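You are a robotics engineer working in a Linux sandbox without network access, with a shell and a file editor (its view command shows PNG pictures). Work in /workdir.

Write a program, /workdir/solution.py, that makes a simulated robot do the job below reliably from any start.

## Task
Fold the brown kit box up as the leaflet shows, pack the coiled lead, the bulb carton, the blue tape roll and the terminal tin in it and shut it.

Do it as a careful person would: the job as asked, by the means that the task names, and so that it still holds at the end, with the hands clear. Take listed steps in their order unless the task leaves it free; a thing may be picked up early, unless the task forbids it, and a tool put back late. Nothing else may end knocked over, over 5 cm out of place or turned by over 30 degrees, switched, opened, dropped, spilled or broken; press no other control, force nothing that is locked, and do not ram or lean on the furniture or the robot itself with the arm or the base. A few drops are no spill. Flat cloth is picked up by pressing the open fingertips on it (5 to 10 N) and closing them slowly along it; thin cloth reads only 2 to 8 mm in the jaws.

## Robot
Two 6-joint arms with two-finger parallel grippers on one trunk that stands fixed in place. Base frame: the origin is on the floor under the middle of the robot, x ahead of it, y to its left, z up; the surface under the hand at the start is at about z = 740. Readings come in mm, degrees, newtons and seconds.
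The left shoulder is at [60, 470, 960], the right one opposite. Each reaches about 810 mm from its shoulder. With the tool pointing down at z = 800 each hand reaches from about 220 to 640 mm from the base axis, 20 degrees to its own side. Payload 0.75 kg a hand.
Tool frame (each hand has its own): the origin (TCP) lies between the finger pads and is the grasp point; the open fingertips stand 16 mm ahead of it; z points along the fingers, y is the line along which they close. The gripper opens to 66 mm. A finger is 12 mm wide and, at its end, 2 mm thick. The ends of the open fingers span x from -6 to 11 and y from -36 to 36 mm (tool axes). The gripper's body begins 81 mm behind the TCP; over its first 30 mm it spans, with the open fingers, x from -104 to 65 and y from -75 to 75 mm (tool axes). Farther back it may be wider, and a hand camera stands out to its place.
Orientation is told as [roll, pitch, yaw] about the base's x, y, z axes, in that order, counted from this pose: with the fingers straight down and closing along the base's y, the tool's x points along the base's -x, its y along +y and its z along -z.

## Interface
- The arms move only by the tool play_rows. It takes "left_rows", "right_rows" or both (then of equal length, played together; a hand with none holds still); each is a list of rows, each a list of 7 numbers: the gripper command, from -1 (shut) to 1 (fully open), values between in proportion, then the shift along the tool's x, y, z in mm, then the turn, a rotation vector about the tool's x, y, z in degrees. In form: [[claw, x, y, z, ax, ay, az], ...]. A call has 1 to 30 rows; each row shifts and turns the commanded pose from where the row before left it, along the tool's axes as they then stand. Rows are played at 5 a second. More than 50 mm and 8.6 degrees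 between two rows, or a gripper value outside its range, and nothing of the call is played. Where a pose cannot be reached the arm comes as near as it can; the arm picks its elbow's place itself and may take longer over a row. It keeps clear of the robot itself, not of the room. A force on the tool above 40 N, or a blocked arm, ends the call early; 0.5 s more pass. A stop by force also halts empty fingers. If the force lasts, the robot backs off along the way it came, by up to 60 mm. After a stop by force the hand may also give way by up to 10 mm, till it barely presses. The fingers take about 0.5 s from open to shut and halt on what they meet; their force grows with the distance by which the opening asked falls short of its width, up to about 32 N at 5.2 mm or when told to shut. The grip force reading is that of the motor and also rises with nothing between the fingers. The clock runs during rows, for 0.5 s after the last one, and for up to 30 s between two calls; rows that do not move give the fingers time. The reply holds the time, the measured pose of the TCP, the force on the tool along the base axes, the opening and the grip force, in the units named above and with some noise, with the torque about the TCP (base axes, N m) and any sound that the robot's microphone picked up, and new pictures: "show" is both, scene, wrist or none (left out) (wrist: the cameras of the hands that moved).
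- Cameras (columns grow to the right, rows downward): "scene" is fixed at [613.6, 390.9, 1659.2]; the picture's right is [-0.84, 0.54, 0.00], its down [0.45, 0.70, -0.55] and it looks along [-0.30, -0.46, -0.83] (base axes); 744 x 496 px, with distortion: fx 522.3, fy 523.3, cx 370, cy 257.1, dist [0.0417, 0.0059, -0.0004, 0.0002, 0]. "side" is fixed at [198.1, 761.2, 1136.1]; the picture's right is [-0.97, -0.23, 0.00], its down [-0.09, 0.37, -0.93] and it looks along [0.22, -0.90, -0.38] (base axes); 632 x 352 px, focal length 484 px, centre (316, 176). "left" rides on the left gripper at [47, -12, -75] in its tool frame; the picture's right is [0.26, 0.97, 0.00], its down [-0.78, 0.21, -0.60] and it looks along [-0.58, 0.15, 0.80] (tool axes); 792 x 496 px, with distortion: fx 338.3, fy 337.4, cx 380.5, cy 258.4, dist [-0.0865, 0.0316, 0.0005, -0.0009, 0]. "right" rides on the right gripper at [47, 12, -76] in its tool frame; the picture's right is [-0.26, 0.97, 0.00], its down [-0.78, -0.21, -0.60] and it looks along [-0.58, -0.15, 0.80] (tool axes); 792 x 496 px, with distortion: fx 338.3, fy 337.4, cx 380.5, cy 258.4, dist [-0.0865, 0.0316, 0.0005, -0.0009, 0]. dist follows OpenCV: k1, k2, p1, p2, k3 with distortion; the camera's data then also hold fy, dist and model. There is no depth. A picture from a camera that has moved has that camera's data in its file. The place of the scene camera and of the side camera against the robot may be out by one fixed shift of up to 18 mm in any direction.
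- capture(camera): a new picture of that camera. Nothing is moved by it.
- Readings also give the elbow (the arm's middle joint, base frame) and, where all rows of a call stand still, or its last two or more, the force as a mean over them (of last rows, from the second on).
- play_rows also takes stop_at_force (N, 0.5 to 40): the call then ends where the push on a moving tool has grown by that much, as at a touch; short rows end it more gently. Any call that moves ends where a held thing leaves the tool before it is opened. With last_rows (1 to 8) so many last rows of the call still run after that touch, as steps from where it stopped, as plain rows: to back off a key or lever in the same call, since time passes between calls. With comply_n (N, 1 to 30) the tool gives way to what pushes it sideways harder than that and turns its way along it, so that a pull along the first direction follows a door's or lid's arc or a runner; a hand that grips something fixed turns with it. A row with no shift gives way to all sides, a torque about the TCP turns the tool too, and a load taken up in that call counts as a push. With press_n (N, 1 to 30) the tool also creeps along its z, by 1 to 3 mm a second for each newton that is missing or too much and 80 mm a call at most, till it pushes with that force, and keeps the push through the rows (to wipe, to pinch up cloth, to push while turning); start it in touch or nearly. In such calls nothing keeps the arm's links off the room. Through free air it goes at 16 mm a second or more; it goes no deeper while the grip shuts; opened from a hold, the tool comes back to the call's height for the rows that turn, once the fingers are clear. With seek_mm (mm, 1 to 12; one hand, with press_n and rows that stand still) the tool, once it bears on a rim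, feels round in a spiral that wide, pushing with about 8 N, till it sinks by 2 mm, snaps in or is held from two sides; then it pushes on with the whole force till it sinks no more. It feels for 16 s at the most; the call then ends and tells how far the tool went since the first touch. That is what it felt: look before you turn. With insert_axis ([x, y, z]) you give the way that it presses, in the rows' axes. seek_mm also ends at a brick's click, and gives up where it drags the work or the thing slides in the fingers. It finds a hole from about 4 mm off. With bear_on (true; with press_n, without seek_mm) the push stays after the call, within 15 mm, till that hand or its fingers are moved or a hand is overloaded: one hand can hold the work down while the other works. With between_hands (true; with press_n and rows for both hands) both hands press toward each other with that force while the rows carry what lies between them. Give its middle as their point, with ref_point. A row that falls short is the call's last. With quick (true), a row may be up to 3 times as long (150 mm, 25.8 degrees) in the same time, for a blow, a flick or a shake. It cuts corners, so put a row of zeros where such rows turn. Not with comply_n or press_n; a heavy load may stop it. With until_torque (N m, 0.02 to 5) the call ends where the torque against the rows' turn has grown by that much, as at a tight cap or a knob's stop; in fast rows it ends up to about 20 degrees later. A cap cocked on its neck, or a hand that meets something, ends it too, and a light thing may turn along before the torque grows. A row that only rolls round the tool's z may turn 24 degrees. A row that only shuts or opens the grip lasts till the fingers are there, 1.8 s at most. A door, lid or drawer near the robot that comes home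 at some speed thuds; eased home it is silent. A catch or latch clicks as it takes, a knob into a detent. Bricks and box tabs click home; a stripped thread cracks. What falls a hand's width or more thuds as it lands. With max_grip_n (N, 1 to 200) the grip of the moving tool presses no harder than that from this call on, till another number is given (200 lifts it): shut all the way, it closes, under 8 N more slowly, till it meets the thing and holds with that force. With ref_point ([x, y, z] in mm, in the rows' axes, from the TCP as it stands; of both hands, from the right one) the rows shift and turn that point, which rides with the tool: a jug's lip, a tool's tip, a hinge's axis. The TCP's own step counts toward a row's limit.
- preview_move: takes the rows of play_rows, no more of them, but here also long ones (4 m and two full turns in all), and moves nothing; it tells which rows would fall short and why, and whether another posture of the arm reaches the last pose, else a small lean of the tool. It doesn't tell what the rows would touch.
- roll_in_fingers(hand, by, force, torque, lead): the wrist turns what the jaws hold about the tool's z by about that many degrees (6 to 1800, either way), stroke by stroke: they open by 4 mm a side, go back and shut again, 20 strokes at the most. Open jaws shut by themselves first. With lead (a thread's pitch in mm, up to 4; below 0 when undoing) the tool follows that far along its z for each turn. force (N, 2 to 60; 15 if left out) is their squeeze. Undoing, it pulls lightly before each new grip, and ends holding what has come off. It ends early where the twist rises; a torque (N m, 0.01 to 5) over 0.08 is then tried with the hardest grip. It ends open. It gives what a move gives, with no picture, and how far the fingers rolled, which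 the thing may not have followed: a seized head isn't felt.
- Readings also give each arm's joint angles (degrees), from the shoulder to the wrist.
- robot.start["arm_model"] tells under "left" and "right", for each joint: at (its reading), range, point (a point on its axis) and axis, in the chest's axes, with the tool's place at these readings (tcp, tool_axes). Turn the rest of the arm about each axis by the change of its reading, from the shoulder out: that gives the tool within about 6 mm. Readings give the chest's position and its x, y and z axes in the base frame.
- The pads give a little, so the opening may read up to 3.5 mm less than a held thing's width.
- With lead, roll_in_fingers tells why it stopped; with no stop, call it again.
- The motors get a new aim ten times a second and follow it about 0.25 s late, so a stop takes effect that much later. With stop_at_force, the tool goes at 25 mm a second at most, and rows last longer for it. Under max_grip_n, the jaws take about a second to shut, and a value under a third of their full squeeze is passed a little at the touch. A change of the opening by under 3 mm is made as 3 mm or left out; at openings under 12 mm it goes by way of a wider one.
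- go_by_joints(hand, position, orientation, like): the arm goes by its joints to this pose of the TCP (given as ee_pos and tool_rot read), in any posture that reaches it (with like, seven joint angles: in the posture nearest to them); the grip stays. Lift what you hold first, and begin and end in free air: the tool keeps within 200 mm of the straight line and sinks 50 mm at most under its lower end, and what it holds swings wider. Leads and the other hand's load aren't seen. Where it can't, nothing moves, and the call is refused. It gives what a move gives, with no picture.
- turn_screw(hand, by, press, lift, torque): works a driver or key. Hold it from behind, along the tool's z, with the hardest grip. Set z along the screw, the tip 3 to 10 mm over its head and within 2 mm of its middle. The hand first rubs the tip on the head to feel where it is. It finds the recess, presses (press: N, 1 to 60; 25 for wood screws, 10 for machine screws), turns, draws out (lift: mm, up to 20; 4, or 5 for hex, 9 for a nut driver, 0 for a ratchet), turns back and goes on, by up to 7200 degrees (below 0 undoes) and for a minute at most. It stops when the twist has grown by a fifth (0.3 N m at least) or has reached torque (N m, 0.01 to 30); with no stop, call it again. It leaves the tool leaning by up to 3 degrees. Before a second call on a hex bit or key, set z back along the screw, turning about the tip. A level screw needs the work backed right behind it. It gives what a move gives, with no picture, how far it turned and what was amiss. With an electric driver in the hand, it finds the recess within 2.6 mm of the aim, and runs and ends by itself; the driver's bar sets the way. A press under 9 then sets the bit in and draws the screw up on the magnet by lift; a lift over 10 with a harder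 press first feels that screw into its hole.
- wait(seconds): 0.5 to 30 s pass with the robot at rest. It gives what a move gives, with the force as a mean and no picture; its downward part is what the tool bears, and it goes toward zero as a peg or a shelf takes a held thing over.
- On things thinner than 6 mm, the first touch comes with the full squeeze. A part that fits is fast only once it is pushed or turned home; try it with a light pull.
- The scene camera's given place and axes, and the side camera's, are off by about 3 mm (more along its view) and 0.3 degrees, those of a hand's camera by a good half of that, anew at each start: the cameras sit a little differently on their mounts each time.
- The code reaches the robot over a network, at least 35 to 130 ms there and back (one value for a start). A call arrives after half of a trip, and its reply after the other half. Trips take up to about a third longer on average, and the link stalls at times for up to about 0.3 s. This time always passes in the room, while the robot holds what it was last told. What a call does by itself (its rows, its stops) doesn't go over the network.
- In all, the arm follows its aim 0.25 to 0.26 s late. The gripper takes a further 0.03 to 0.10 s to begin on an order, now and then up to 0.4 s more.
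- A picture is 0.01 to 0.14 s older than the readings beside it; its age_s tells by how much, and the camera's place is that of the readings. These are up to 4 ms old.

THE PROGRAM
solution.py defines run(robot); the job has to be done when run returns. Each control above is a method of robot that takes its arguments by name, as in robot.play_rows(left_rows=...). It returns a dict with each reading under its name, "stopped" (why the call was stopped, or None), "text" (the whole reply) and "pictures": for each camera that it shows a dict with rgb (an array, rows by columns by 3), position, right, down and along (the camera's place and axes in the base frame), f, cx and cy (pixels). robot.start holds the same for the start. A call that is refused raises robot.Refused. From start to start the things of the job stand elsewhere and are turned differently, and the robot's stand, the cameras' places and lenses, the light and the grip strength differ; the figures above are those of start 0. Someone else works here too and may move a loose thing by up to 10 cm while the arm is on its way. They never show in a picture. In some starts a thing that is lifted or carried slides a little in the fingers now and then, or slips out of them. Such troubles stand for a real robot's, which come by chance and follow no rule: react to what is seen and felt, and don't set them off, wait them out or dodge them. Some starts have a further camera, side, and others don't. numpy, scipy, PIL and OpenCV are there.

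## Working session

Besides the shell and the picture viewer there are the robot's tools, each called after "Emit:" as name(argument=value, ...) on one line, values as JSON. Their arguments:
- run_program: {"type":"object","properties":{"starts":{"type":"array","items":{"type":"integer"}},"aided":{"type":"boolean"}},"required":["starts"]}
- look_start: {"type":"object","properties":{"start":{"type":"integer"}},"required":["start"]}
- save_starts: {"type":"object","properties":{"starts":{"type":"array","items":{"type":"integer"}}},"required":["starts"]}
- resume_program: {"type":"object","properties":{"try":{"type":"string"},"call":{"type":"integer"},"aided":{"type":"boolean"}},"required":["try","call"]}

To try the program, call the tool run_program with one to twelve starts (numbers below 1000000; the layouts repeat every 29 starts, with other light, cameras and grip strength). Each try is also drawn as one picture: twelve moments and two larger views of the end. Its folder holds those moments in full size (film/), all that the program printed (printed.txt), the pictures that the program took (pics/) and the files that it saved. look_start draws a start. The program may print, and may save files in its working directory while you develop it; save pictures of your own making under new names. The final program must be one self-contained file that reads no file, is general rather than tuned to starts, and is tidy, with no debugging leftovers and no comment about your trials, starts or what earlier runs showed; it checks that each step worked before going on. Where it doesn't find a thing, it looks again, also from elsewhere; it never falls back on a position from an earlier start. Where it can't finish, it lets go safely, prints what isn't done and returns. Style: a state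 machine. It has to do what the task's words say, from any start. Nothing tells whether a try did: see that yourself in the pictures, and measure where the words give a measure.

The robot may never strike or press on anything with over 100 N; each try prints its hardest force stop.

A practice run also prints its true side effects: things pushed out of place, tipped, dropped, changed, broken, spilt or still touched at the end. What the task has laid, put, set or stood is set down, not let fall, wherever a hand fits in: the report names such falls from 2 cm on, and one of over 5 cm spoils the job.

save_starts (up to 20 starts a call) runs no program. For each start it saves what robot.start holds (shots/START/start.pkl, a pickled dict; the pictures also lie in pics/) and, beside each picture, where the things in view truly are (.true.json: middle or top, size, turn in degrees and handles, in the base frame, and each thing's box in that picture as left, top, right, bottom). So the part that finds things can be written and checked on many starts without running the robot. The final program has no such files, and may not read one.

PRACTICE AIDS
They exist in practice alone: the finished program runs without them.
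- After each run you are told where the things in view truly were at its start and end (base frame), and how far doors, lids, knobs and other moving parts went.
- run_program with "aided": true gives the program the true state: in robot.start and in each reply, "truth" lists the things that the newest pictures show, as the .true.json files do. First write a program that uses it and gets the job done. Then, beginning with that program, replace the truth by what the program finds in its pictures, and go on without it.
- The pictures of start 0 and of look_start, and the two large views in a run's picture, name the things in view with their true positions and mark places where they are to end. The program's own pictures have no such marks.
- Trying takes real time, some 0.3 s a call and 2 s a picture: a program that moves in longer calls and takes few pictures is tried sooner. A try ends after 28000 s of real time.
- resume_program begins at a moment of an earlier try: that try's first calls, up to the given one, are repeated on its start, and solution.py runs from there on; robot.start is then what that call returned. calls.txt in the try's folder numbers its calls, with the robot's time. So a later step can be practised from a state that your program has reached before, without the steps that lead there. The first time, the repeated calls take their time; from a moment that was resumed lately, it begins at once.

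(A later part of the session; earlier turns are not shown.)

```bash
cd /workdir; cat src/a_core.py src/b_box.py
```

```text
import math
import re
from collections import namedtuple
from contextlib import suppress
from itertools import takewhile

import cv2
import numpy as np
from scipy.ndimage import map_coordinates
from scipy.spatial import KDTree
from scipy.spatial.transform import Rotation

# ---------------------------------------------------------------- geometry (mm, degrees)

inv = np.linalg.inv
norm = np.linalg.norm
UP = np.array([0.0, 0.0, 1.0])


def vec(*v):
    return np.array(v, float)


def unit(v):
    return np.asarray(v, float) / norm(v)


def cosd(a):
    return math.cos(math.radians(a))


def sind(a):
    return math.sin(math.radians(a))


def atand(y, x):
    return math.degrees(math.atan2(y, x))


def wrap(a):
    return (a + 180.0) % 360.0 - 180.0


def rx(a):
    return np.array([[1, 0, 0], [0, cosd(a), -sind(a)], [0, sind(a), cosd(a)]])


def ry(a):
    return np.array([[cosd(a), 0, sind(a)], [0, 1, 0], [-sind(a), 0, cosd(a)]])


def rz(a):
    return np.array([[cosd(a), -sind(a), 0], [sind(a), cosd(a), 0], [0, 0, 1]])


def turn(v):
    return cv2.Rodrigues(np.radians(np.asarray(v, float)))[0]


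def turn_of(R):
    return Rotation.from_matrix(R).as_rotvec(degrees=True)


def pose(p, R=None):
    T = np.eye(4)
    T[:3, 3] = p
    if R is not None:
        T[:3, :3] = R
    return T


def yaw_of(T):
    return atand(T[1, 0], T[0, 0])


def apply(T, points):
    return np.asarray(points, float) @ T[:3, :3].T + T[:3, 3]


def shifted(T, *v):
    return pose(vec(*v)) @ T


def blend(A, B, s):
    return pose(A[:3, 3] + s * (B[:3, 3] - A[:3, 3]), A[:3, :3] @ turn(s * turn_of(A[:3, :3].T @ B[:3, :3])))


def distance_to(points, others):
    """For each point the level distance to the nearest of the others."""
    return KDTree(others[:, :2]).query(points[:, :2])[0]


def robust_fit(residuals, x, spread, scale, rounds=5):
    """Gauss-Newton with Cauchy weights; spread is the prior's deviation of each unknown from 0."""
    x = np.array(x, float)
    prior = 1.0 / np.asarray(spread, float) ** 2
    for k in range(rounds):
        r = residuals(x)
        J = np.stack([(residuals(x + d) - r) * 1e3 for d in np.eye(len(x)) * 1e-3], 1)
        w = 1.0 / (1.0 + (r / (scale * max(1, 3 - k))) ** 2)
        H = J.T @ (J * w[:, None]) + np.diag(prior)
        x -= np.linalg.solve(H, J.T @ (w * r) + prior * x)
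    return x, residuals(x)


# ---------------------------------------------------------------- the arms

HANDS = ("left", "right")
SIGN = {"left": -1.0, "right": 1.0}
OTHER = {"left": "right", "right": "left"}
JOINT_MIN = vec(-175, -104, 2, -175, -105, -175)
JOINT_MAX = vec(175, 70, 178, 175, 126, 175)
UPPER_ARM, FOREARM, WRIST_TO_TCP = vec(60, 0, 300), 300.0, 199.7
TIP = pose([4, 0, 16])  # the middle between the finger ends; all hand poses below are of this point
OPEN = 66.0


def shoulder(hand):
    return vec(60, -470 * SIGN[hand], 960)


def forward(hand, q):
    s = SIGN[hand]
    base = rz(s * q[0])
    fore = base @ ry(q[1] + q[2])
    R = fore @ rz(s * q[3]) @ ry(q[4]) @ rz(s * q[5])
    wrist = shoulder(hand) + base @ ry(q[1]) @ UPPER_ARM + fore[:, 2] * FOREARM
    return pose(wrist + R[:, 2] * WRIST_TO_TCP, R) @ TIP


def inverse(hand, T):
    """Joint angles for a hand pose, and their margin to the nearest limit."""
    s, upper, lean = SIGN[hand], norm(UPPER_ARM), atand(UPPER_ARM[0], UPPER_ARM[2])
    d = apply(T, -TIP[:3, 3] - UP * WRIST_TO_TCP) - shoulder(hand)
    yaw, reach = atand(d[1], d[0]), norm(d)
    bend = math.degrees(math.acos(np.clip((reach ** 2 - upper ** 2 - FOREARM ** 2) / (2 * upper * FOREARM), -1, 1)))
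    lift = atand(norm(d[:2]), d[2]) - atand(FOREARM * sind(bend), upper + FOREARM * cosd(bend)) - lean
    M = (rz(yaw) @ ry(lift + bend + lean)).T @ T[:3, :3]
    q = vec(s * yaw, lift, bend + lean, s * atand(M[1, 2], M[0, 2]),
            atand(norm(M[:2, 2]), M[2, 2]), s * atand(M[2, 1], -M[2, 0]))
    return q, min((q - JOINT_MIN).min(), (JOINT_MAX - q).min(), (upper + FOREARM - reach) / 2, q[4] - 3)


def read_pose(reply, hand):
    R = Rotation.from_euler("xyz", reply[hand + "_tool_rot"], degrees=True).as_matrix() @ np.diag([-1.0, 1.0, -1.0])
    return pose(reply[hand + "_ee_pos"], R) @ TIP


class Trouble(Exception):
    """A step didn't go as planned."""


class Slip(Trouble):
    """Something has left the fingers."""


class Arm:
    """One arm: its calibration, its aim, and the command that makes up for the joints' friction."""

    STIFFNESS = vec(1.3, 5.5, 4.0, 0.4, 0.9, 0.3)  # N m a degree

    def __init__(self, hand, reply):
        self.hand = hand
        self.base, self.offset, self.mount = np.eye(4), np.zeros(6), np.eye(4)  # errors of the stand, joints and camera
        self.white = np.zeros(3)  # the table's colour in its camera
        self.trim = np.zeros(6)  # what settling has added to the command
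        self.slack = np.zeros(6)  # which way each joint last moved, from -1 to 1
        self.push = np.zeros(3)  # the force that the hand is to exert at its aim, in N
        self.gap = min(OPEN, reply[hand + "_gripper_width"])
        self.note(reply)
        self.restart()

    def note(self, reply):
        self.reading = read_pose(reply, self.hand)
        self.q = inverse(self.hand, self.reading)[0]
        self.width, self.force = reply[self.hand + "_gripper_width"], norm(reply[self.hand + "_contact_force"])

    def restart(self):
        self.sent, self.q_aim = self.reading, self.q.copy()

    def pose_at(self, q):
        return self.base @ forward(self.hand, q + self.offset)

    def reading_at(self, T):
        return forward(self.hand, inverse(self.hand, inv(self.base) @ T)[0] - self.offset)

    @property
    def at(self):
        return self.pose_at(self.q)

    @property
    def aim(self):
        return self.pose_at(self.q_aim)

    @property
    def miss(self):
        return self.at[:3, 3] - self.aim[:3, 3]

    def reaches(self, *poses, spare=1.5):
        return all(margin > spare and q[4] > 14 for q, margin in (inverse(self.hand, inv(self.base) @ T) for T in poses))

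    def joints_for(self, aims):
        solved = [inverse(self.hand, inv(self.base) @ T) for T in aims]
        way = np.array([self.q_aim] + [q - self.offset for q, _ in solved])
        if min(margin for _, margin in solved) < 0.3 or abs(np.diff(way, axis=0)).max() > 90:
            raise Trouble(f"a hand can't get to {np.round(aims[-1][:3, 3])}")
        return way[1:]

    def friction_and_sag(self, q):
        """In degrees for each joint; at the shoulder both grow with the hand's lever."""
        lever = norm((apply(forward(self.hand, q), [0, 0, -110]) - shoulder(self.hand))[:2]) / 1000
        return vec(0.1, 1.85 * lever, 0.42, 0.2, 0.27, 0.1), vec(0, 1.9 * lever - 0.43, 0.03, 0, 0.1, 0)

    def correct(self):
        """Shifts the command by what each joint is short, taking up its play first."""
        short = np.clip(self.q_aim - self.q, -1.5, 1.5)
        short[abs(short) < vec(0.04, 0.05, 0.06, 0.12, 0.12, 0.3)] = 0
        friction = self.friction_and_sag(self.q_aim)[0]
        step = short + np.sign(short) * friction * (short * self.slack < 0) * abs(self.slack)
        slack = np.clip(self.slack + step / friction, -1, 1)
        self.trim += step - friction * (slack - self.slack)
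        self.slack = slack

    def row(self, q, gap):
        self.slack = np.clip(self.slack + (q - self.q_aim) / 0.15, -1, 1)
        self.trim *= math.exp(-abs(q - self.q_aim).max() / 60)
        friction, sag = self.friction_and_sag(q)
        lead = friction * self.slack - sag + self.trim
        if self.push.any():
            levers = np.array([forward(self.hand, q + d)[:3, 3] for d in np.eye(6) * 0.01]) - forward(self.hand, q)[:3, 3]
            lead += levers @ self.push * 5.73 / self.STIFFNESS
        goal = forward(self.hand, np.clip(q + lead, JOINT_MIN + 0.2, JOINT_MAX - 0.2))
        step = TIP @ inv(self.sent) @ goal @ inv(TIP)
        step = blend(np.eye(4), step, 1 / max(1, norm(step[:3, 3]) / 49, norm(turn_of(step[:3, :3])) / 8.4))
        self.sent, self.q_aim, self.gap = self.sent @ inv(TIP) @ step @ TIP, q, gap
        return [2 * gap / OPEN - 1, *step[:3, 3].tolist(), *turn_of(step[:3, :3]).tolist()]


class Mirror:
    """The robot as seen in a mirror, left and right exchanged."""

    def __init__(self, robot):
        self.robot = robot

    @staticmethod
    def reflect(reply):
        signs = {"_ee_pos": vec(1, -1, 1), "_tool_rot": vec(-1, 1, -1), "_contact_force": vec(1, -1, 1), "_gripper_width": 1.0}
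        return {**reply, **{h + key: reply[OTHER[h] + key] * sign for h in HANDS for key, sign in signs.items()}}

    def play_rows(self, **arguments):
        rows = {OTHER[h] + "_rows": (arguments.pop(h + "_rows") * vec(1, 1, -1, 1, -1, 1, -1)).tolist()
                for h in HANDS if h + "_rows" in arguments}
        return self.reflect(self.robot.play_rows(**rows, **arguments))

    def wait(self, seconds):
        return self.reflect(self.robot.wait(seconds=seconds))

    def capture(self, camera):
        shot = dict(self.robot.capture(camera=OTHER[camera])["pictures"][OTHER[camera]])
        shot.update({key: shot[key] * vec(1, -1, 1) for key in ("position", "down", "along")},
                    right=shot["right"] * vec(-1, 1, -1), rgb=shot["rgb"][:, ::-1], cx=shot["rgb"].shape[1] - 1 - shot["cx"],
                    dist=shot.get("dist", np.zeros(5)) * vec(1, 1, 1, -1, 1))
        return {"pictures": {camera: shot}}


class Rig:
    """Both arms, moved by true hand poses."""

    def __init__(self, robot):
        self.robot, self.clicks = robot, 0
        self.arm = {h: Arm(h, robot.start) for h in HANDS}

    def mirror(self):
        """From here on each arm plays the other one's part."""
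        self.robot, flip = Mirror(self.robot), np.diag([1.0, -1.0, 1.0, 1.0])
        for arm in list(self.arm.values()):
            arm.hand, arm.sent, arm.reading = OTHER[arm.hand], flip @ arm.sent @ flip, flip @ arm.reading @ flip
            self.arm[arm.hand] = arm

    def note(self, reply):
        self.clicks += sum(line.count("click") for line in reply["text"].splitlines() if line.startswith("heard"))
        for arm in self.arm.values():
            arm.note(reply)

    def wait(self, seconds):
        self.note(self.robot.wait(seconds=seconds))

    def send(self, rows, **options):
        reply = self.robot.play_rows(**{h + "_rows": r for h, r in rows.items()}, **options)
        self.note(reply)
        if reply["stopped"] or "out of reach" in reply["text"]:
            for h in HANDS if reply["stopped"] else rows:
                self.arm[h].restart()
            why = reply["stopped"] or "a hand fell short"
            raise (Slip if "left the tool" in why else Trouble)(why)

    def move(self, ways, speed=25.0, spin=6.0, gaps=None):
        """Moves each hand through its poses, in step if they are equally many; speed and spin are per row.
        gaps gives a hand its opening at once or, as a list, at each pose."""
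        ways = {h: [self.arm[h].aim] + (w if isinstance(w, list) else [w]) for h, w in ways.items()}
        legs = max(len(w) for w in ways.values()) - 1
        ways = {h: w + w[-1:] * (legs + 1 - len(w)) for h, w in ways.items()}
        counts = [max(1, math.ceil(max(max(norm(w[k + 1][:3, 3] - w[k][:3, 3]) / speed,
                                           norm(turn_of(w[k][:3, :3].T @ w[k + 1][:3, :3])) / spin)
                                       for w in ways.values()) - 1e-6)) for k in range(legs)]
        steps, plans = [(k, (i + 1) / n) for k, n in enumerate(counts) for i in range(n)], {}
        for h, w in ways.items():
            gap = (gaps or {}).get(h, self.arm[h].gap)
            keys = [self.arm[h].gap] + gap if isinstance(gap, list) else [gap] * (legs + 1)
            plans[h] = list(zip(self.arm[h].joints_for([blend(w[k], w[k + 1], s) for k, s in steps]),
                                [float(keys[k] + s * (keys[k + 1] - keys[k])) for k, s in steps]))
        self.follow(plans)

    def follow(self, plans, slips=3):
        """Plays each hand's joint angles and openings. Card that slides out from between open fingers is no reason to stop."""
        while any(plans.values()):
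            try:
                self.send({h: [self.arm[h].row(*step) for step in plan[:30]] for h, plan in plans.items()})
                plans = {h: plan[30:] for h, plan in plans.items()}
            except Slip as slip:
                plans = {h: plan[int(re.search(r"\d+", str(slip))[0]) - 1:] for h, plan in plans.items()}
                if not slips or any(plan[0][1] == 0 for plan in plans.values()):
                    raise
                idle = {h: [(arm.q_aim, arm.gap)] * max(map(len, plans.values())) for h, arm in self.arm.items()}
                plans, slips = {**idle, **plans}, slips - 1

    def bear(self, hand, force):
        """Has the hand press down with this force where it stands, building it up or easing it gently."""
        arm, rows = self.arm[hand], []
        for arm.push in np.linspace(arm.push, -UP * force, 2 + int(abs(force + arm.push[2]) / 3))[1:]:
            rows.append(arm.row(arm.q_aim, arm.gap))
        self.send({hand: rows})

    def grip(self, hand, gap, rows=3, **options):
        self.arm[hand].gap = gap
        self.send({hand: [[2 * gap / OPEN - 1] + [0.0] * 6] * rows}, **options)
        return self.arm[hand].width

    def settle(self, *hands, within=1.2, tries=6):
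        """Corrects the command till the hands stand at their aims or bear on something."""
        for _ in range(tries):
            off = [self.arm[h] for h in hands if norm(self.arm[h].miss) > within and self.arm[h].force < 22]
            if not off:
                break
            for arm in off:
                arm.correct()
            self.send({arm.hand: [arm.row(arm.q_aim, arm.gap)] for arm in off})

    def picture(self, hand):
        return View(self.robot.capture(camera=hand)["pictures"][hand], self.arm[hand])


# ---------------------------------------------------------------- the box
# Its frame lies under the middle of the base, y toward the lid. Every panel is described as it lies in the flat blank.

TABLE_Z, CARD = 740.0, 1.5


def mirrored(half):
    return half + [(-x, y) for x, y in half[::-1]]


def box_panels():
    """For each panel its parent, a point on its crease, its outward direction and its outline."""
    panels = {
        "base": (None, None, None, mirrored([(86.25, -85.7), (86.25, 85.5)])),
        "front": ("base", (0, -85.7), (0, -1), mirrored([(87, -85.7), (87, -138.3)])),
        "top": ("front", (0, -138.3), (0, -1), mirrored([(84, -138.3), (83.3, -144)])),
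        "inner": ("top", (0, -144), (0, -1), mirrored([(83.3, -144), (80.5, -193.3), (64, -193.3), (62, -195.8),
                                                      (32, -195.8), (30, -193.3)])),
        "back": ("base", (0, 85.5), (0, 1), mirrored([(86, 85.5), (86, 138.1)])),
        "lid": ("back", (0, 138.1), (0, 1), mirrored([(82.3, 138.1), (82.3, 300.8)])),
        "flap": ("lid", (0, 300.8), (0, 1), mirrored([(77.2, 300.8), (65.5, 344.5)]))}
    wing = [(82.3, 144), (92, 146.5), (101, 153), (114.9, 171), (126.4, 193.3), (126.4, 277.3), (82.3, 294.6)]
    ear = [(88.5, 82.6), (136.3, 82.6), (136.3, 122), (126.5, 141.6), (88.5, 141.6)]
    for s in (1, -1):
        panels["side", s] = ("base", (s * 86.25, 0), (s, 0),
                             [(s * 86.25, -82.6), (s * 137.8, -82.6), (s * 137.8, 82.6), (s * 86.25, 82.6)])
        panels["wing", s] = ("lid", (s * 82.3, 0), (s, 0), [(s * x, y) for x, y in wing])
        for t in (1, -1):
            panels["ear", s, t] = (("side", s), (0, t * 82.6), (0, t), [(s * x, t * y) for x, y in ear])
    return panels


PANELS = box_panels()


def folded(name, angles):
    """The motion that takes a panel from the flat blank to its place at these crease angles."""
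    parent, point, outward, _ = PANELS[name]
    if parent is None:
        return np.eye(4)
    point = vec(*point, CARD / 2)
    return folded(parent, angles) @ pose(point, turn(np.cross([*outward, 0], UP) * angles.get(name, 0))) @ pose(-point)
```

```bash
cd /workdir; sed -n 298,322p src/u_job.py; cat src/d_hands.py; cat work/tr.sh work/sum.sh; ls runs/058_start84
```

```text
    def leave_box(self, goal, *unsure):
        """Sees to it that the box stands about there with the hands off it."""
        if norm((self.box - goal)[:2, 3]) > 25 or abs(wrap(yaw_of(self.box) - yaw_of(goal))) > 6:
            self.carry_box(goal)
        if self.handle is not None:
            self.let_go(F, 36, 60)
            self.look(*unsure)

    # ------------------------------------------------------------ working creases

    def catch(self, hand, name, grasp, box, gap, reach, drop):
        """Pinches a flat panel of the tilted box, coming in from beside it."""
        T = box @ folded(name, {name: CAUGHT}) @ grasp
        inside = shifted(T, 0, 0, -drop)
        self.go(hand, shifted(inside, *(box[:3, :2] @ PANELS[name][2] * reach)), gap, 130)
        self.rig.settle(hand, within=2)
        self.rig.move({hand: [inside, T]}, 6)
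        self.rig.settle(hand, within=2)
        for _ in range(3):
            excess = self.rig.grip(hand, 0, 4) - CARD
            if excess < 1.5:
                break
            self.rig.grip(hand, 16)  # the fingers reach across the crease
            step = self.box[:3, :2] @ PANELS[name][2] * 1.5 * min(excess, 4)
            self.box = shifted(self.box, *step)


# ---------------------------------------------------------------- hand poses

def hand_pose(point, along, closing=None, camera=None):
    """A hand pose from the fingers' direction and either their closing line or the camera's side."""
    z = unit(along)
    y = np.cross(z, camera) if closing is None else np.asarray(closing, float)
    y = unit(y - z * (y @ z))
    return pose(point, np.column_stack([np.cross(y, z), y, z]))


def toward(heading, dip):
    return vec(cosd(heading) * cosd(dip), sind(heading) * cosd(dip), -sind(dip))


def aimed(point, heading, dip, roll=0.0):
    """A hand pose; with no roll the fingers close level and the camera is underneath."""
    return hand_pose(point, toward(heading, dip), camera=toward(heading, dip + 90)) @ pose([0, 0, 0], rz(roll))


def outer_finger(name, T):
    """Which finger (its sign along the hand's y) is outside or under a panel; T is in the box's frame."""
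    return math.copysign(1, T[:3, 1] @ vec(*PANELS[name][2], -1))


def by_outer_finger(name, point, R):
    """The pose of the open hand whose outer finger ends at this point."""
    return pose(point, R) @ pose([0, -outer_finger(name, R) * OPEN / 2, 0])


def panel_point(name, along, out, up):
    """A point given from a panel's crease: along it, outward and upward."""
    _, crease, outward, _ = PANELS[name]
    return vec(*crease, 0) + along * np.abs([outward[1], outward[0], 0]) + out * vec(*outward, 0) + up * UP


def depth_of(name):
    _, crease, outward, outline = PANELS[name]
    return ((np.array(outline) - crease) @ outward).max()


def finger_face(side):
    """Points along the edges of a finger, from its end."""
    return np.array([(x + dx * s, side * (y + dy * s), -s) for s in range(80)
                     for x, dx in ((-6, -0.37), (4, 0.26)) for y, dy in ((0, 0), (1.5, 0.43))])


def behind(name, angle, radius, along, R):
    """The hand pose at which the outer finger bears on a panel's outer face or on its edge."""
    outward = vec(*PANELS[name][2], 0)
    u, n = outward * cosd(angle) + UP * sind(angle), UP * cosd(angle) - outward * sind(angle)
    finger = finger_face(outer_finger(name, R)) @ R.T
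    clear = (finger @ n)[radius + finger @ u <= depth_of(name)].max() + CARD / 2
    return by_outer_finger(name, panel_point(name, along, 0, CARD / 2) + radius * u - clear * n, R)


def swing(hand, A, B):
    """A straight way from A to B on which the hand turns as its joints would take it."""
    a, b = inverse(hand, A)[0], inverse(hand, B)[0]
    steps = np.linspace(0, 1, 2 + int(abs(b - a).max() / 12))[1:]
    return [pose(blend(A, B, s)[:3, 3], forward(hand, a + s * (b - a))[:3, :3]) for s in steps]


def raised(T, height):
    """T, but at least this high above the table."""
    return shifted(T, 0, 0, max(0.0, TABLE_Z + height - T[2, 3]))


def pressed_angle(name, T):
    """The angle to which the open hand at T (in the box's frame) has pressed a panel with its outer finger."""
    points = apply(T, finger_face(outer_finger(name, T)) + [0, outer_finger(name, T) * OPEN / 2, 0]) - panel_point(name, 0, 0, CARD / 2)
    out, up = points @ vec(*PANELS[name][2], 0), points[:, 2]
    radius = np.hypot(out, up)
    angles = np.degrees(np.arctan2(up, out) + CARD / 2 / radius)
    return angles[radius <= max(depth_of(name), radius.min())].max()


def within_reach(hand, T):
    """T, drawn toward the shoulder till the arm gets there and the hand stays clear of the table's far end."""
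    back = unit((shoulder(hand) - T[:3, 3]) * [1, 1, 0])
    while (inverse(hand, T)[1] < 5 or apply(T, [-125, 0, -130])[0] > 650) and norm((T[:3, 3] - shoulder(hand))[:2]) > 250:
        T = shifted(T, *(5 * back))
    return T


def heading_from(hand, point):
    return atand(*(point - shoulder(hand))[1::-1])


def pointing(hand, point):
    """The hand pose that puts the fingertips on a point, leaning as far as the reach needs."""
    return aimed(point, heading_from(hand, point), np.interp(norm((point - shoulder(hand))[:2]), [300, 550, 700], [90, 80, 48]))


def survey_poses(hand, target):
    """Five quite different hand poses from which the camera sees a point."""
    s = SIGN[hand]
    for out, side, roll, distance in ((10, 25, 70, 270), (35, 15, -20, 230), (5, 0, -50, 300), (-5, -25, -110, 250),
                                      (25, -25, 20, 240)):
        R = rz(heading_from(hand, target)) @ ry(-out) @ rx(s * side) @ rz(s * roll) @ np.diag([-1.0, 1.0, -1.0])
        yield within_reach(hand, pose(target - R @ (unit([-0.35, 0, 0.93]) * distance + CAMERA_PLACE[hand]), R))


HAND_CORNERS = np.array([(-108, 0, -108), (61, 0, -87), (0, 75, -88), (0, -75, -88)])


def in_the_way(T, gap, points):
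    """Whether any of these points lies in or between the fingers of a hand at T."""
    x, y, z = apply(inv(T), points).T
    return ((z < 2) & (abs(y) < gap / 2 + 4 - 0.43 * z) & (x > 0.37 * z - 9) & (x < 7 - 0.26 * z)).any()


def item_grasps(arm, item, kind):
    """Poses at which an arm can take a thing, the best first, each with the thing's width and a cost."""
    if kind.length == kind.width:
        sides = [(heading_from(arm.hand, item[:3, 3]) + a, kind.width, abs(wrap(a)) / 60) for a in range(0, 360, 15)]
    else:  # the pads turn a block square as they close
        sides = [(yaw_of(item) + a, kind.length, 30) for a in (90, 270)]
        sides += [(yaw_of(item) + a + twist, kind.width, 2 * abs(twist)) for a in (0, 180) for twist in (0, 20, -20, 35, -35)]
    options = sorted((extra + abs(tilt) + 2 * abs(lean), heading, width, tilt, lean) for heading, width, extra in sides
                     for tilt in range(-50, 51, 5) for lean in (0, 8, -8, 16, -16) if width < 50 or not lean)
    for cost, heading, width, tilt, lean in options:
        R = aimed([0, 0, 0], heading, 90 - tilt)[:3, :3] @ rx(lean)
        T = pose(item[:3, 3] + UP * (7 + 28 * abs(sind(lean))) + R[:, 2] * [4, 4, 0], R)
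        if (arm.reaches(T, shifted(T, 0, 0, 70), raised(T @ pose([0, 0, -50]), 95))
                and apply(T, HAND_CORNERS)[:, 2].min() > TABLE_Z + 24):
            yield T, width, cost
#!/bin/bash
# tr.sh RUNDIR FROM TO : condensed trace
awk "/^\[$2/,/^(\[$3|END)/" /workdir/runs/$1/trace.txt | grep -v "${4:-settle}\|views_from\|recover" | sed "${5:-s/S[fn]=[0-9?]* //g; s/E[fn][FB]=[0-9?]* //g; s/front=[0-9?]* //; s/top=[0-9?]* //; s/inner=[0-9?]* //; s/W[fn]=[0-9?]* *//g;} s/tilt 0//" | awk '/^ *true/{printf " %s",$0; next} {printf "\n%s",$0}' | sed 's/  */ /g' | cut -c1-190
#!/bin/bash
# sum.sh N : compact summary of the last N runs
for d in $(ls -d /workdir/runs/* | tail -${1:-1}); do echo "== $d"; python3 - $d/dev.txt <<'P'
import sys,re
step=''
for l in open(sys.argv[1]):
    l=l.rstrip()
    if l.startswith('['): step=l.split(']')[0]+']'; continue
    if l.startswith('   look'):
        m=re.search(r'moved \[(.*?)\]',l); e=re.search(r'err \[(.*?)\]',l); t=re.findall(r"'(\d+)/([\d.]+)'",l)
        mv=[abs(float(x)) for x in m.group(1).split()]; er=[abs(float(x)) for x in e.group(1).split()] if e else [0,0,0]
        if len(t)==1 and max(er[:2])<9 and er[2]<1.6 and (max(mv[:2])<14 or step[1:3]=='04') and int(t[0][0])>70 and float(t[0][1])<0.045: continue
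    if l.startswith('   item'):
        v=[[float(x) for x in g.split()] for g in re.findall(r'\[(.*?)\]',l)]
        if len(v)==4 and max(abs(a-b) for a,b in zip(v[0]+v[2],v[1]+v[3]))<10: continue
    if 'stops so far' in l: continue
    print(step,l.strip()[:210])
P
grep -v "^$" $d/printed.txt | tail -1 | cut -c1-150; done
calls.txt
ck_00.pkl
ck_01.pkl
ck_02.pkl
ck_03.pkl
ck_03_1.pkl
ck_04.pkl
ck_05.pkl
ck_06.pkl
ck_07.pkl
ck_08.pkl
ck_09.pkl
ck_10.pkl
ck_11.pkl
ck_12.pkl
ck_12_1.pkl
ck_12_2.pkl
ck_12_3.pkl
ck_12_4.pkl
dev.txt
film
film.png
pics
printed.txt
solution.py
trace.txt
v
```

```bash
cd /workdir; cat work/build.py; cat src/z_dev.py 2>/dev/null || ls src work
```

```text
"""build.py final | build.py 'PYTHON SETTINGS' [runs/NNN/ck_name.pkl]"""
import sys,glob,base64,pickle
src=''.join(open(f).read() for f in sorted(glob.glob('/workdir/src/[a-y]_*.py')))
if sys.argv[1]!='final':
    st='';call=0
    if len(sys.argv)>2:
        raw=open(sys.argv[2],'rb').read(); st=base64.b64encode(raw).decode(); d=pickle.loads(raw); call=d['call']
        print('resume',sys.argv[2].split('/')[-2],'call',call,d['state'])
    src+=f'\nSTATE={st!r}\nCALL0={call}\n'+open('/workdir/work/dev.py').read()+'\n'+sys.argv[1]+'\n'
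compile(src,'solution.py','exec')
open('/workdir/solution.py','w').write(src)
src:
a_core.py
b_box.py
c_vision.py
d_hands.py
u_job.py

work:
a.png
build.py
cal.pkl
cal2.pkl
cal3.py
d.sh
dev.py
dry.py
e1.py
e10.py
e11.py
e12.py
e13.py
e14.py
e15.py
e16.py
e17.py
e18.py
e19.py
e2.py
e20.py
e21.py
e22.py
e23.py
e24.py
e25.py
e26.py
e27.py
e28.py
e29.py
e3.py
e30.py
e31.py
e32.py
e33.py
e34.py
e35.py
e4.py
e5.py
e6.py
e7.py
e8.py
e9.py
ed.py
env.py
errm.py
fine.py
flat.py
fr2.py
fric.py
geo.py
geom.py
hm.py
items.py
last.sh
lay.py
lib0.py
old
old_vision.py
ortho.py
plat.py
refine.py
s.png
sheet.py
snap.py
stiff.py
sum.sh
t.py
t0.py
t1.py
t2.py
t3.py
t4.py
t5.py
t6.py
template.png
tips.py
tr.sh
vs.py
```

```bash
cd /workdir; cat work/dev.py; bash work/tr.sh 058_start84 "05 " "06 " settleXX 's/xxxx//'
```

```text
# ================================================================ DEV
import pickle, os, base64, time, sys, traceback
np.set_printoptions(precision=1, suppress=True, linewidth=200)
_LOG, _TRACE = open("dev.txt", "w"), open("trace.txt", "w")
def trace(*a): print(*a, file=_TRACE, flush=True)
def log(*a): print(*a, file=_LOG, flush=True); trace(*a)
KEYS = {"left side": ("side", -1), "right side": ("side", 1), "left front ear": ("ear", -1, -1), "right front ear": ("ear", 1, -1), "left back ear": ("ear", -1, 1), "right back ear": ("ear", 1, 1),
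        "front wall": "front", "wall top": "top", "inner wall": "inner", "back wall": "back", "lid": "lid", "lid flap": "flap", "left lid wing": ("wing", -1), "right lid wing": ("wing", 1)}
def abbr(k): return k if isinstance(k, str) else k[0][0].upper() + "fn"[k[1] > 0] + ("" if len(k) < 3 else "FB"[k[2] > 0])
DRY, JOB, SPY, TAG, SNAP = False, None, None, "", set()
def mirrored_now(): return JOB is not None and isinstance(JOB.rig.robot, Mirror)
def callers(skip=("f", "follow", "_send", "_carry", "_rec", "send", "move", "<lambda>", "<genexpr>", "<listcomp>", "play_rows", "work", "run", "wrapped", "_picture", "capture", "callers", "_look")):
    out, f = [], sys._getframe()
    while f and f.f_code.co_name != "work":
        if f.f_code.co_name not in skip: out.append(f.f_code.co_name)
        f = f.f_back
    return out[::-1]
class Spy:
    def __init__(s, robot):
        s.robot, s.start, s.n, s.th, s.t = robot, robot.start, CALL0, {}, 0
        s.Refused = robot.Refused
        s.see(robot.start)
    def see(s, r):
        s.t = r.get("time_s", s.t)
        for t in r.get("truth", []): s.th[t["name"]] = dict(t, n=s.n)
    def __getattr__(s, k):
        def f(**kw):
            r = getattr(s.robot, k)(**kw); s.n += 1; s.see(r)
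            for line in r.get("text", "").split("\n"):
                if line and not line.startswith(("time_s", "left_", "right_", "chest", "capture", "picture", "truth", "stopped", "taken", "right joints", "left joints")): log("   TEXT", s.n, line[:150])
            if r.get("stopped"): log("   STOPPED", s.n, r["stopped"])
            return r
        return f
def true_pose(name):
    t = SPY.th.get(name)
    if t is None: return None
    m = mirrored_now()
    return pose([t["centre"][0], t["centre"][1] * (-1 if m else 1), TABLE_Z], rz(180 - t["yaw"] if m else t["yaw"]))
def true_angles(fresh=0):
    out = {}
    for n, k in KEYS.items():
        t = SPY.th.get("brown kit box " + n)
        if t and t["n"] >= fresh: out[(k[0], -k[1], *k[2:]) if mirrored_now() and not isinstance(k, str) else k] = t["now"]
    return out
def xyy(T): return vec(T[0, 3], T[1, 3], yaw_of(T))
def say_angles(fresh):
    new = true_angles(fresh)
    return " ".join(f"{abbr(k)}={a:.0f}" + "?" * (k not in new) for k, a in true_angles().items() if abs(a) > 2.5)
def _picture(rig, c, _p=Rig.picture):
    v = _p(rig, c); os.makedirs("v", exist_ok=True)
    f = f"v/{SPY.n:04d}_{'-'.join(callers()[:2])}_{c}".replace(" ", "_")
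    if not DRY:
        cv2.imwrite(f + ".jpg", (np.clip(v.image * 160, 0, 255)).astype(np.uint8)[:, :, ::-1], [1, 97, cv2.IMWRITE_JPEG_SAMPLING_FACTOR, cv2.IMWRITE_JPEG_SAMPLING_FACTOR_444])
        pickle.dump(dict({k: x for k, x in v.__dict__.items() if k != "image"}, box=JOB.box, angles=dict(JOB.angles), true_box=true_pose("brown kit box"), true_angles=true_angles(),
                         items={n: true_pose(n) for n in ITEMS}), open(f + ".pkl", "wb"))
    return v
Rig.picture = _picture
def _send(rig, rows, _s=Rig.send, **o):
    try: _s(rig, rows, **o)
    finally:
        Bx = inv(JOB.box) if JOB.box is not None else np.eye(4); c = callers()
        trace(f"  {SPY.n} {'.'.join(c)}", *[f"| {'FB'[h == B]} {(Bx @ rig.arm[h].at)[:3, 3]} m{Bx[:3, :3] @ rig.arm[h].miss} w{rig.arm[h].width:.1f}" for h in rows])
    if SNAP & set(c) and "settle" not in c and "look" not in c and not DRY:
        os.makedirs("v", exist_ok=True); n = SPY.n
        for h in [h for h in rows if h in SNAP] or rows:
            cv2.imwrite(f"v/{n:04d}_snap-{c[-1]}_{h}.jpg", rig.robot.capture(camera=h)["pictures"][h]["rgb"][:, :, ::-1])
        T = true_pose("brown kit box"); trace("      true", xyy(inv(JOB.box) @ T) if T is not None else "", "tilt", SPY.th.get("brown kit box", {}).get("tilt"), say_angles(n + 1))
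Rig.send = _send
def _look(self, *unsure, _l=Bench.look, **kw):
    n = SPY.n
    if DRY:
        list(self.views_from([(h, self.lookout(h)) for h in ((B,) if self.handle is not None else kw.get("hands", HANDS))])); return
    before = self.box
    try: _l(self, *unsure, **kw)
    finally:
        T = true_pose("brown kit box")
        log(f"   look {SPY.n}: moved {xyy(inv(before) @ self.box)}", f"err {xyy(inv(T) @ self.box)}" if T is not None else "", *[f"{abbr(k)}~{self.angles.get(k, 0):.0f}" for k in unsure], LAST, "|", say_angles(n + 1))
        LAST.clear()
Bench.look = _look
LAST = []
def track_box(*a, _t=track_box):
    r = _t(*a); _t.n = r[2]; return r
def disagreement(*a, _d=disagreement, _t=track_box.__kwdefaults__["_t"]):
    r = _d(*a); LAST.append(f"{_t.n}/{r:.3f}"); return r
def calibrate(*a, _c=calibrate):
    r = _c(*a); T = true_pose("brown kit box"); log("   cal", r[2], xyy(inv(T) @ r[1]) if T is not None else "", *[r[0][h][1] for h in HANDS]); return r
def _carry(self, name, *a, _c=Bench.carry_item):
    before = xyy(self.items[name]); T = true_pose(name)
    _c(self, name, *a); T2 = true_pose(name)
    log("   item", name, before[:2], "true", xyy(T)[:2] if T is not None else "", "->", xyy(self.items[name])[:2], "true", xyy(T2)[:2] if T2 is not None else "")
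Bench.carry_item = _carry
def wrap_step(state, step):
    def wrapped(job):
        if state == STOP: raise SystemExit
        name = f"{list(STEPS).index(state):02d}" + (f"_{job.attempt}" if job.attempt else "")
        pickle.dump(dict(call=SPY.n, state=state, mirror=mirrored_now(), clicks=job.rig.clicks, truth=SPY.th, arms={h: dict(a.__dict__) for h, a in job.arm.items()},
                         data={k: v for k, v in job.__dict__.items() if k not in ("rig", "arm", "views", "faults")}), open(f"ck_{name}.pkl", "wb"))
        log(f"[{name} @{SPY.n} {SPY.t:.0f}s] {state}")
        try: return step(job)
        except Trouble as e:
            log("   TROUBLE", SPY.n, e, [f.name for f in traceback.extract_tb(e.__traceback__)][1:-1])
            if HALT or DRY: raise SystemExit
            raise
    return wrapped
STOP, HALT = None, False
def _rec(self, _r=Bench.recover):
    try: _r(self)
    except Trouble as e: log("   TROUBLE in recover", SPY.n, e); raise
Bench.recover = _rec
def _survey(self, _s=Job.survey_table):
    _s(self); log("   edge", xyy(self.edge), *[f"{n.split()[-1]} {(xyy(T) - xyy(true_pose(n)))[:2]}" for n, T in self.items.items() if true_pose(n) is not None], len(self.spots))
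STEPS["survey the table"] = _survey
def begin(robot):
    global JOB, SPY
    SPY = Spy(robot); JOB = job = Job(SPY)
    if not STATE: return job, list(STEPS)[0]
    st = pickle.loads(base64.b64decode(STATE))
    if st["mirror"]: job.rig.mirror()
    for h, a in job.arm.items(): a.__dict__.update(st["arms"][h])
    job.__dict__.update(st["data"]); job.rig.clicks = st["clicks"]; SPY.th = {**st["truth"], **SPY.th}
    return job, st["state"]
def run(robot):
    job, state = begin(robot)
    for k in STEPS: STEPS[k] = wrap_step(k, STEPS[k])
    try: work(job, state); log("END", SPY.n, f"{SPY.t:.0f}s", say_angles(SPY.n - 3), *[f"{n.split()[-1]} {xyy(inv(true_pose('brown kit box')) @ true_pose(n))[:2]}" for n in ITEMS if true_pose(n) is not None])
    except SystemExit: passsed: -e expression #1, char 10: unknown option to 's'
```

```bash
cd /workdir; for r in 058_start84 058_start111 058_start86 058_start74; do echo == $r; grep -v "item\|TEXT" runs/$r/dev.txt | awk '/^\[05/,/^\[13/' | cut -c1-200 | head -32; done
```

```text
== 058_start84
[05 @142 262s] get hold of the blank
[06 @161 307s] raise the far side
   look 164: moved [ 4.4  4.5 -0.6] err [2.6 0.3 0.6] ['108/0.006'] | top=3 inner=46
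   look 176: moved [ 0.   1.  -0.6] err [ 2.6 -0.7 -0. ] ['110/0.004'] | Sf=47 inner=46
[07 @176 336s] raise the near side
   look 179: moved [ 4.9  1.3 -0.9] err [ 3.9 -0.6  0.1] ['141/0.005'] | Sf=47 inner=47
   look 193: moved [-4.6 -0.2  1.6] err [ 3.2 -0.9 -0.3] ['140/0.005'] | Sf=47 Sn=46 inner=46
[08 @193 370s] stand the sides up
   look 196: moved [-2.7 -1.1  0.4] err [ 2.3 -0.1  0.4] ['137/0.005'] | Sf=47 Sn=46 inner=46
   look 202: moved [-0.1  0.5  0. ] err [2.2 0.3 0.4] Sf~50 Sn~46 ['310/0.007'] | Sf=47? Sn=46? inner=40
   look 230: moved [-4.2 -0.  -2.6] err [ 2.   0.3 -0.2] Sf~94 Sn~89 ['406/0.009'] | Sf=94 Sn=89 EfF=-34 EnF=-15 EfB=-36 EnB=-15 inner=39
[09 @230 453s] fold the front ears in
   look 277: moved [ 1.  -0.9  0.2] err [3.  0.4 0. ] ['356/0.008'] | Sf=88 Sn=88 EfF=82 EnF=82 EfB=-36 EnB=-15 inner=16
[10 @277 564s] fold the back ears in
   look 308: moved [-0.9  0.5 -0.5] err [ 3.1 -0.   0.6] ['345/0.008'] | Sf=87 Sn=88 EfF=82 EnF=82 EfB=89 EnB=87 inner=16
[11 @308 682s] roll the front wall in
[12 @341 755s] latch the front wall
   STOPPED 357 stopped in row 1 (left hand): the force on the tool passed its limit at 40 N (the readings are from after the stop); the commanded pose is now the measured one
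   TROUBLE 357 stopped in row 1 (left hand): the force on the tool passed its limit at 40 N (the readings are from after the stop); the commanded pose is now the measured one ['latch', 'wipe_wall', 'g
   look 367: moved [ -0.6 -28.2  -0.9] err [  3.1 -27.1   0.6] ['221/0.043'] | Sf=90 Sn=89 EfF=88 EnF=86 EfB=89 EnB=87 front=43 top=32 inner=71
[12_1 @367 794s] latch the front wall
   look 433: moved [-5.  41.6  5.2] err [  2.5 -34.6  -0.1] ['223/0.036'] | Sf=89 Sn=88 EfF=83 EnF=82 EfB=88 EnB=87 front=26 top=32 inner=71
   TROUBLE 433 the tabs haven't clicked home ['latch']
   look 439: moved [ 0.1 -4.6 -0. ] err [  2.5 -39.2  -0.2] ['210/0.057'] | Sf=89 Sn=88 EfF=83 EnF=82 EfB=88 EnB=87 front=26 top=32 inner=71
[12_2 @439 894s] latch the front wall
   look 510: moved [-1.5 34.5 -1.3] err [  2.3 -40.6   0.5] ['226/0.044'] | Sf=89 Sn=88 EfF=82 EnF=81 EfB=88 EnB=87 front=21 top=32 inner=71
   TROUBLE 510 the tabs haven't clicked home ['latch']
   look 524: moved [ 0.4 40.7 -0. ] err [2.4 0.1 0.4] ['248/0.081', '253/0.063', '347/0.034'] | Sf=89 Sn=88 EfF=82 EnF=81 EfB=88 EnB=87 front=21 top=32 inner=71
[12_3 @524 1008s] latch the front wall
   TROUBLE 544 a hand can't get to [438.  -1. 803.] ['latch', 'press_wall', 'hold', 'go', 'move']
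   look 559: moved [-4.  -1.3 -1. ] err [3.4 0.9 0.4] ['277/0.097', '357/0.062', '393/0.053'] | Sf=89 Sn=88 EfF=82 EnF=81 EfB=88 EnB=87 front=21 top=30 inner=68
[12_4 @559 1062s] latch the front wall
== 058_start111
[05 @106 201s] get hold of the blank
[06 @131 256s] raise the far side
   look 134: moved [ 2.7  4.1 -0.1] err [-3.9 -2.6  0.4] ['117/0.007'] | inner=47
   look 146: moved [-2.4  1.1  0. ] err [-4.3 -2.5  0.4] ['121/0.007'] | Sf=47 inner=48
[07 @146 286s] raise the near side
   look 149: moved [ 6.8  5.5 -0.8] err [-3.1 -3.6  0.2] ['136/0.008'] | Sf=47 inner=48
   look 152: moved [ 1.5  0.4 -0.3] err [-2.4 -3.6  0.7] ['140/0.008'] | Sf=47 inner=48
   look 166: moved [-4.6 -3.   0.4] err [-3.  -3.6  0.1] ['137/0.007'] | Sf=46 Sn=47 inner=48
[08 @166 321s] stand the sides up
   look 169: moved [-2.5 -1.8  0.4] err [-3.5 -2.8  0.4] ['121/0.007'] | Sf=46 Sn=47 inner=48
   look 175: moved [-0.4 -0.4 -0.1] err [-3.8 -3.2  0.4] Sf~48 Sn~45 ['274/0.007'] | Sf=46? Sn=47? inner=42
   look 206: moved [-7.4 -0.  -3.9] err [-3.  -3.4  0.4] Sf~89 Sn~88 ['296/0.009'] | Sf=89 Sn=88 EfF=-17 EnF=-13 EfB=-17 EnB=-13 inner=40
[09 @206 407s] fold the front ears in
   look 251: moved [-3.3 -2.7 -0.1] err [-3.5 -3.   0.3] ['304/0.008'] | Sf=89 Sn=88 EfF=83 EnF=80 EfB=-17 EnB=-13 inner=16
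[10 @251 519s] fold the back ears in
   look 284: moved [-4.4  1.6 -0.4] err [-3.7 -4.1  0.9] ['317/0.008'] | Sf=86 Sn=88 EfF=83 EnF=79 EfB=88 EnB=87 inner=17
[11 @284 639s] roll the front wall in
   STOPPED 313 stopped in row 3 (left hand): the held thing left the tool; the commanded pose is now the measured one
[12 @322 718s] latch the front wall
   STOPPED 335 stopped in row 1 (left hand): the force on the tool passed its limit at 40 N (the readings are from after the stop); the commanded pose is now the measured one
   TROUBLE 335 stopped in row 1 (left hand): the force on the tool passed its limit at 40 N (the readings are from after the stop); the commanded pose is now the measured one ['latch', 'wipe_wall', 'g
   look 345: moved [ -3.2 -32.3  -1.2] err [ -3.  -34.3   0.7] ['230/0.029'] | Sf=89 Sn=88 EfF=86 EnF=84 EfB=88 EnB=87 front=41 top=32 inner=71
[12_1 @345 759s] latch the front wall
   look 393: moved [ 1.8 30.7 -0.4] err [ -1.2 -45.8   0.3] ['201/0.050'] | Sf=88 Sn=88 EfF=83? EnF=79 EfB=88 EnB=86 front=21 top=32 inner=71
   TROUBLE 393 the tabs haven't clicked home ['latch']
   look 403: moved [-2.5  2.3  0. ] err [ -3.6 -43.5   0.3] ['221/0.083', '240/0.044'] | Sf=88 Sn=88 EfF=83 EnF=79 EfB=88 EnB=86 front=21 top=32 inner=71
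[12_2 @403 852s] latch the front wall
   look 470: moved [ 2.6 25.  -0.1] err [ -3.7 -50.9   0.2] ['200/0.059'] | Sf=88 Sn=88 EfF=83 EnF=79 EfB=88 EnB=86 front=15 top=32 inner=71
   TROUBLE 470 the tabs haven't clicked home ['latch']
   look 476: moved [-0.1 -0.8  0.1] err [ -3.8 -51.6   0.3] ['209/0.054'] | Sf=88 Sn=88 EfF=83 EnF=79 EfB=88 EnB=86 front=15 top=32 inner=71
[12_3 @476 955s] latch the front wall
   look 546: moved [ 0. -0. -0.] err [ -1.6 -62.6   1.3] ['251/0.068', '252/0.063', '287/0.065'] | Sf=88 Sn=86 EfF=83 EnF=79 EfB=87 EnB=86 front=11 top=18 inner=63
== 058_start86
[05 @104 193s] get hold of the blank
[06 @119 227s] raise the far side
   look 122: moved [-1.8  0.5  0.1] err [ 3.6 -1.3 -0.2] ['115/0.005'] | top=48
   look 136: moved [ 1.  -1.  -0.8] err [ 4.6 -1.2  0.1] ['110/0.005'] | Sf=47 top=49
[07 @136 258s] raise the near side
   look 139: moved [ 5.5  4.9 -0.3] err [ 3.5 -0.1 -0.3] ['127/0.006'] | Sf=47 top=49
   look 142: moved [ 0.3 -0.3 -0.4] err [ 4.3 -0.3 -0.4] ['130/0.006'] | Sf=47 top=49
   look 155: moved [-4.4 -3.1  0.8] err [ 2.9 -0.5 -0.6] ['135/0.005'] | Sf=46 Sn=46 top=47
[08 @155 293s] stand the sides up
   look 158: moved [-2.9 -0.   0.7] err [ 3.7 -1.1 -0.3] ['122/0.004'] | Sf=46 Sn=46 top=47
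   look 164: moved [-0.5  0.2 -0.1] err [ 3.2 -0.9 -0.4] Sf~50 Sn~45 ['271/0.005'] | Sf=46? Sn=46? top=45
   look 195: moved [-3.8 -2.6 -0.4] err [ 3.5 -0.5 -0.8] Sf~95 Sn~90 ['310/0.007'] | Sf=94 Sn=88 EfF=-35 EnF=-13 EfB=-37 EnB=-13 top=44
[09 @195 381s] fold the front ears in
   look 246: moved [-3.7 -1.9 -0.7] err [ 3.8 -0.4 -0.5] ['300/0.007'] | Sf=89 Sn=88 EfF=84 EnF=81 EfB=-37 EnB=-13 top=15
[10 @246 496s] fold the back ears in
   look 280: moved [-2.6  1.  -0.7] err [ 3.1 -0.3 -0.2] ['285/0.007'] | Sf=88 Sn=87 EfF=83 EnF=81 EfB=89 EnB=85 top=15
[11 @280 618s] roll the front wall in
[12 @310 684s] latch the front wall
   STOPPED 357 stopped in row 5 (left hand): the force on the tool passed its limit at 41 N (the readings are from after the stop); the commanded pose is now the measured one
   TROUBLE 357 stopped in row 5 (left hand): the force on the tool passed its limit at 41 N (the readings are from after the stop); the commanded pose is now the measured one ['latch', 'wipe_wall', 'm
   look 367: moved [ -3.3 -24.5  -0.7] err [  3.1 -23.7   0.1] ['197/0.023'] | Sf=90 Sn=88 EfF=88 EnF=86 EfB=89 EnB=84 front=48 top=56 inner=56
[12_1 @367 774s] latch the front wall
   look 428: moved [-3.  41.7  2. ] err [  3.7 -31.    0.1] ['204/0.032'] | Sf=90 Sn=87 EfF=85 EnF=81 EfB=89 EnB=84 front=30 top=56 inner=63
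   TROUBLE 428 the tabs haven't clicked home ['latch']
   look 434: moved [-0.  -4.1  0. ] err [  3.6 -35.1   0.1] ['159/0.035'] | Sf=90 Sn=87 EfF=85 EnF=81 EfB=89 EnB=84 front=30 top=56 inner=63
[12_2 @434 873s] latch the front wall
   look 498: moved [ 1.6 70.9 -1.1] err [ 4.1 -0.2  0. ] ['136/0.083', '293/0.040'] | Sf=90 Sn=73 EfF=90 EnF=88 EfB=89 EnB=84 front=13 top=80 inner=97
   TROUBLE 498 the tabs haven't clicked home ['latch']
   look 508: moved [ 0.4 -0.5  0. ] err [ 4.4 -0.6  0.1] ['259/0.079', '256/0.050'] | Sf=90 Sn=73 EfF=90 EnF=88 EfB=89 EnB=84 front=13 top=80 inner=97
[12_3 @508 986s] latch the front wall
   TROUBLE 508 a hand can't get to [435.   1. 803.] ['latch', 'press_wall', 'hold', 'go', 'move']
   look 518: moved [-0.3  0.1 -0.1] err [ 4.1 -0.6 -0. ] ['254/0.079', '253/0.051'] | Sf=90 Sn=73 EfF=90 EnF=88 EfB=89 EnB=84 front=13 top=80 inner=97
== 058_start74
[05 @134 238s] get hold of the blank
[06 @150 273s] raise the far side
   look 153: moved [-2.6 -1.3 -0.5] err [ 0.1 -2.8 -0.2] ['117/0.005'] | top=48
   look 164: moved [-0.6  0.4 -0.4] err [ 0.5 -2.5  0.4] ['116/0.005'] | Sf=47 top=48
[07 @164 301s] raise the near side
   look 167: moved [ 5.5  0.8 -0.7] err [ 0.5 -3.1  0.3] ['139/0.004'] | Sf=47 top=48
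   look 181: moved [-4.   0.9  1.2] err [ 0.5 -3.2  0.5] ['134/0.004'] | Sf=47 Sn=46 top=48
[08 @181 335s] stand the sides up
   look 184: moved [-2.2 -0.3  0.6] err [-0.2 -3.3  0.6] ['133/0.004'] | Sf=47 Sn=46 top=48
   look 190: moved [-0.4  0.4  0. ] err [-0.5 -1.9  0.6] Sf~49 Sn~46 ['309/0.006'] | Sf=47? Sn=46? top=43
   look 218: moved [-2.8 -1.4 -0.5] err [-0.4 -2.3  0.1] Sf~94 Sn~89 ['400/0.007'] | Sf=93 Sn=89 EfF=-32 EnF=-15 EfB=-33 EnB=-15 top=42
[09 @218 419s] fold the front ears in
   look 261: moved [-2.8 -1.2 -0.2] err [-0.2 -2.6 -0.1] ['363/0.008'] | Sf=88 Sn=87 EfF=83 EnF=81 EfB=-33 EnB=-14 top=14
[10 @261 528s] fold the back ears in
   look 292: moved [-3.7  1.9 -0.8] err [ 0.2 -2.7  0.1] ['353/0.009'] | Sf=87 Sn=88 EfF=83 EnF=81 EfB=88 EnB=85 top=14
[11 @292 648s] roll the front wall in
[12 @321 714s] latch the front wall
   look 328: moved [-3.8  1.8 -1.2] err [ 0.4 -1.8  0.9] ['336/0.008'] | Sf=90 Sn=90 EfF=90 EnF=90 EfB=88 EnB=84 front=90 top=83 inner=96
[13 @328 731s] raise the far wing
```

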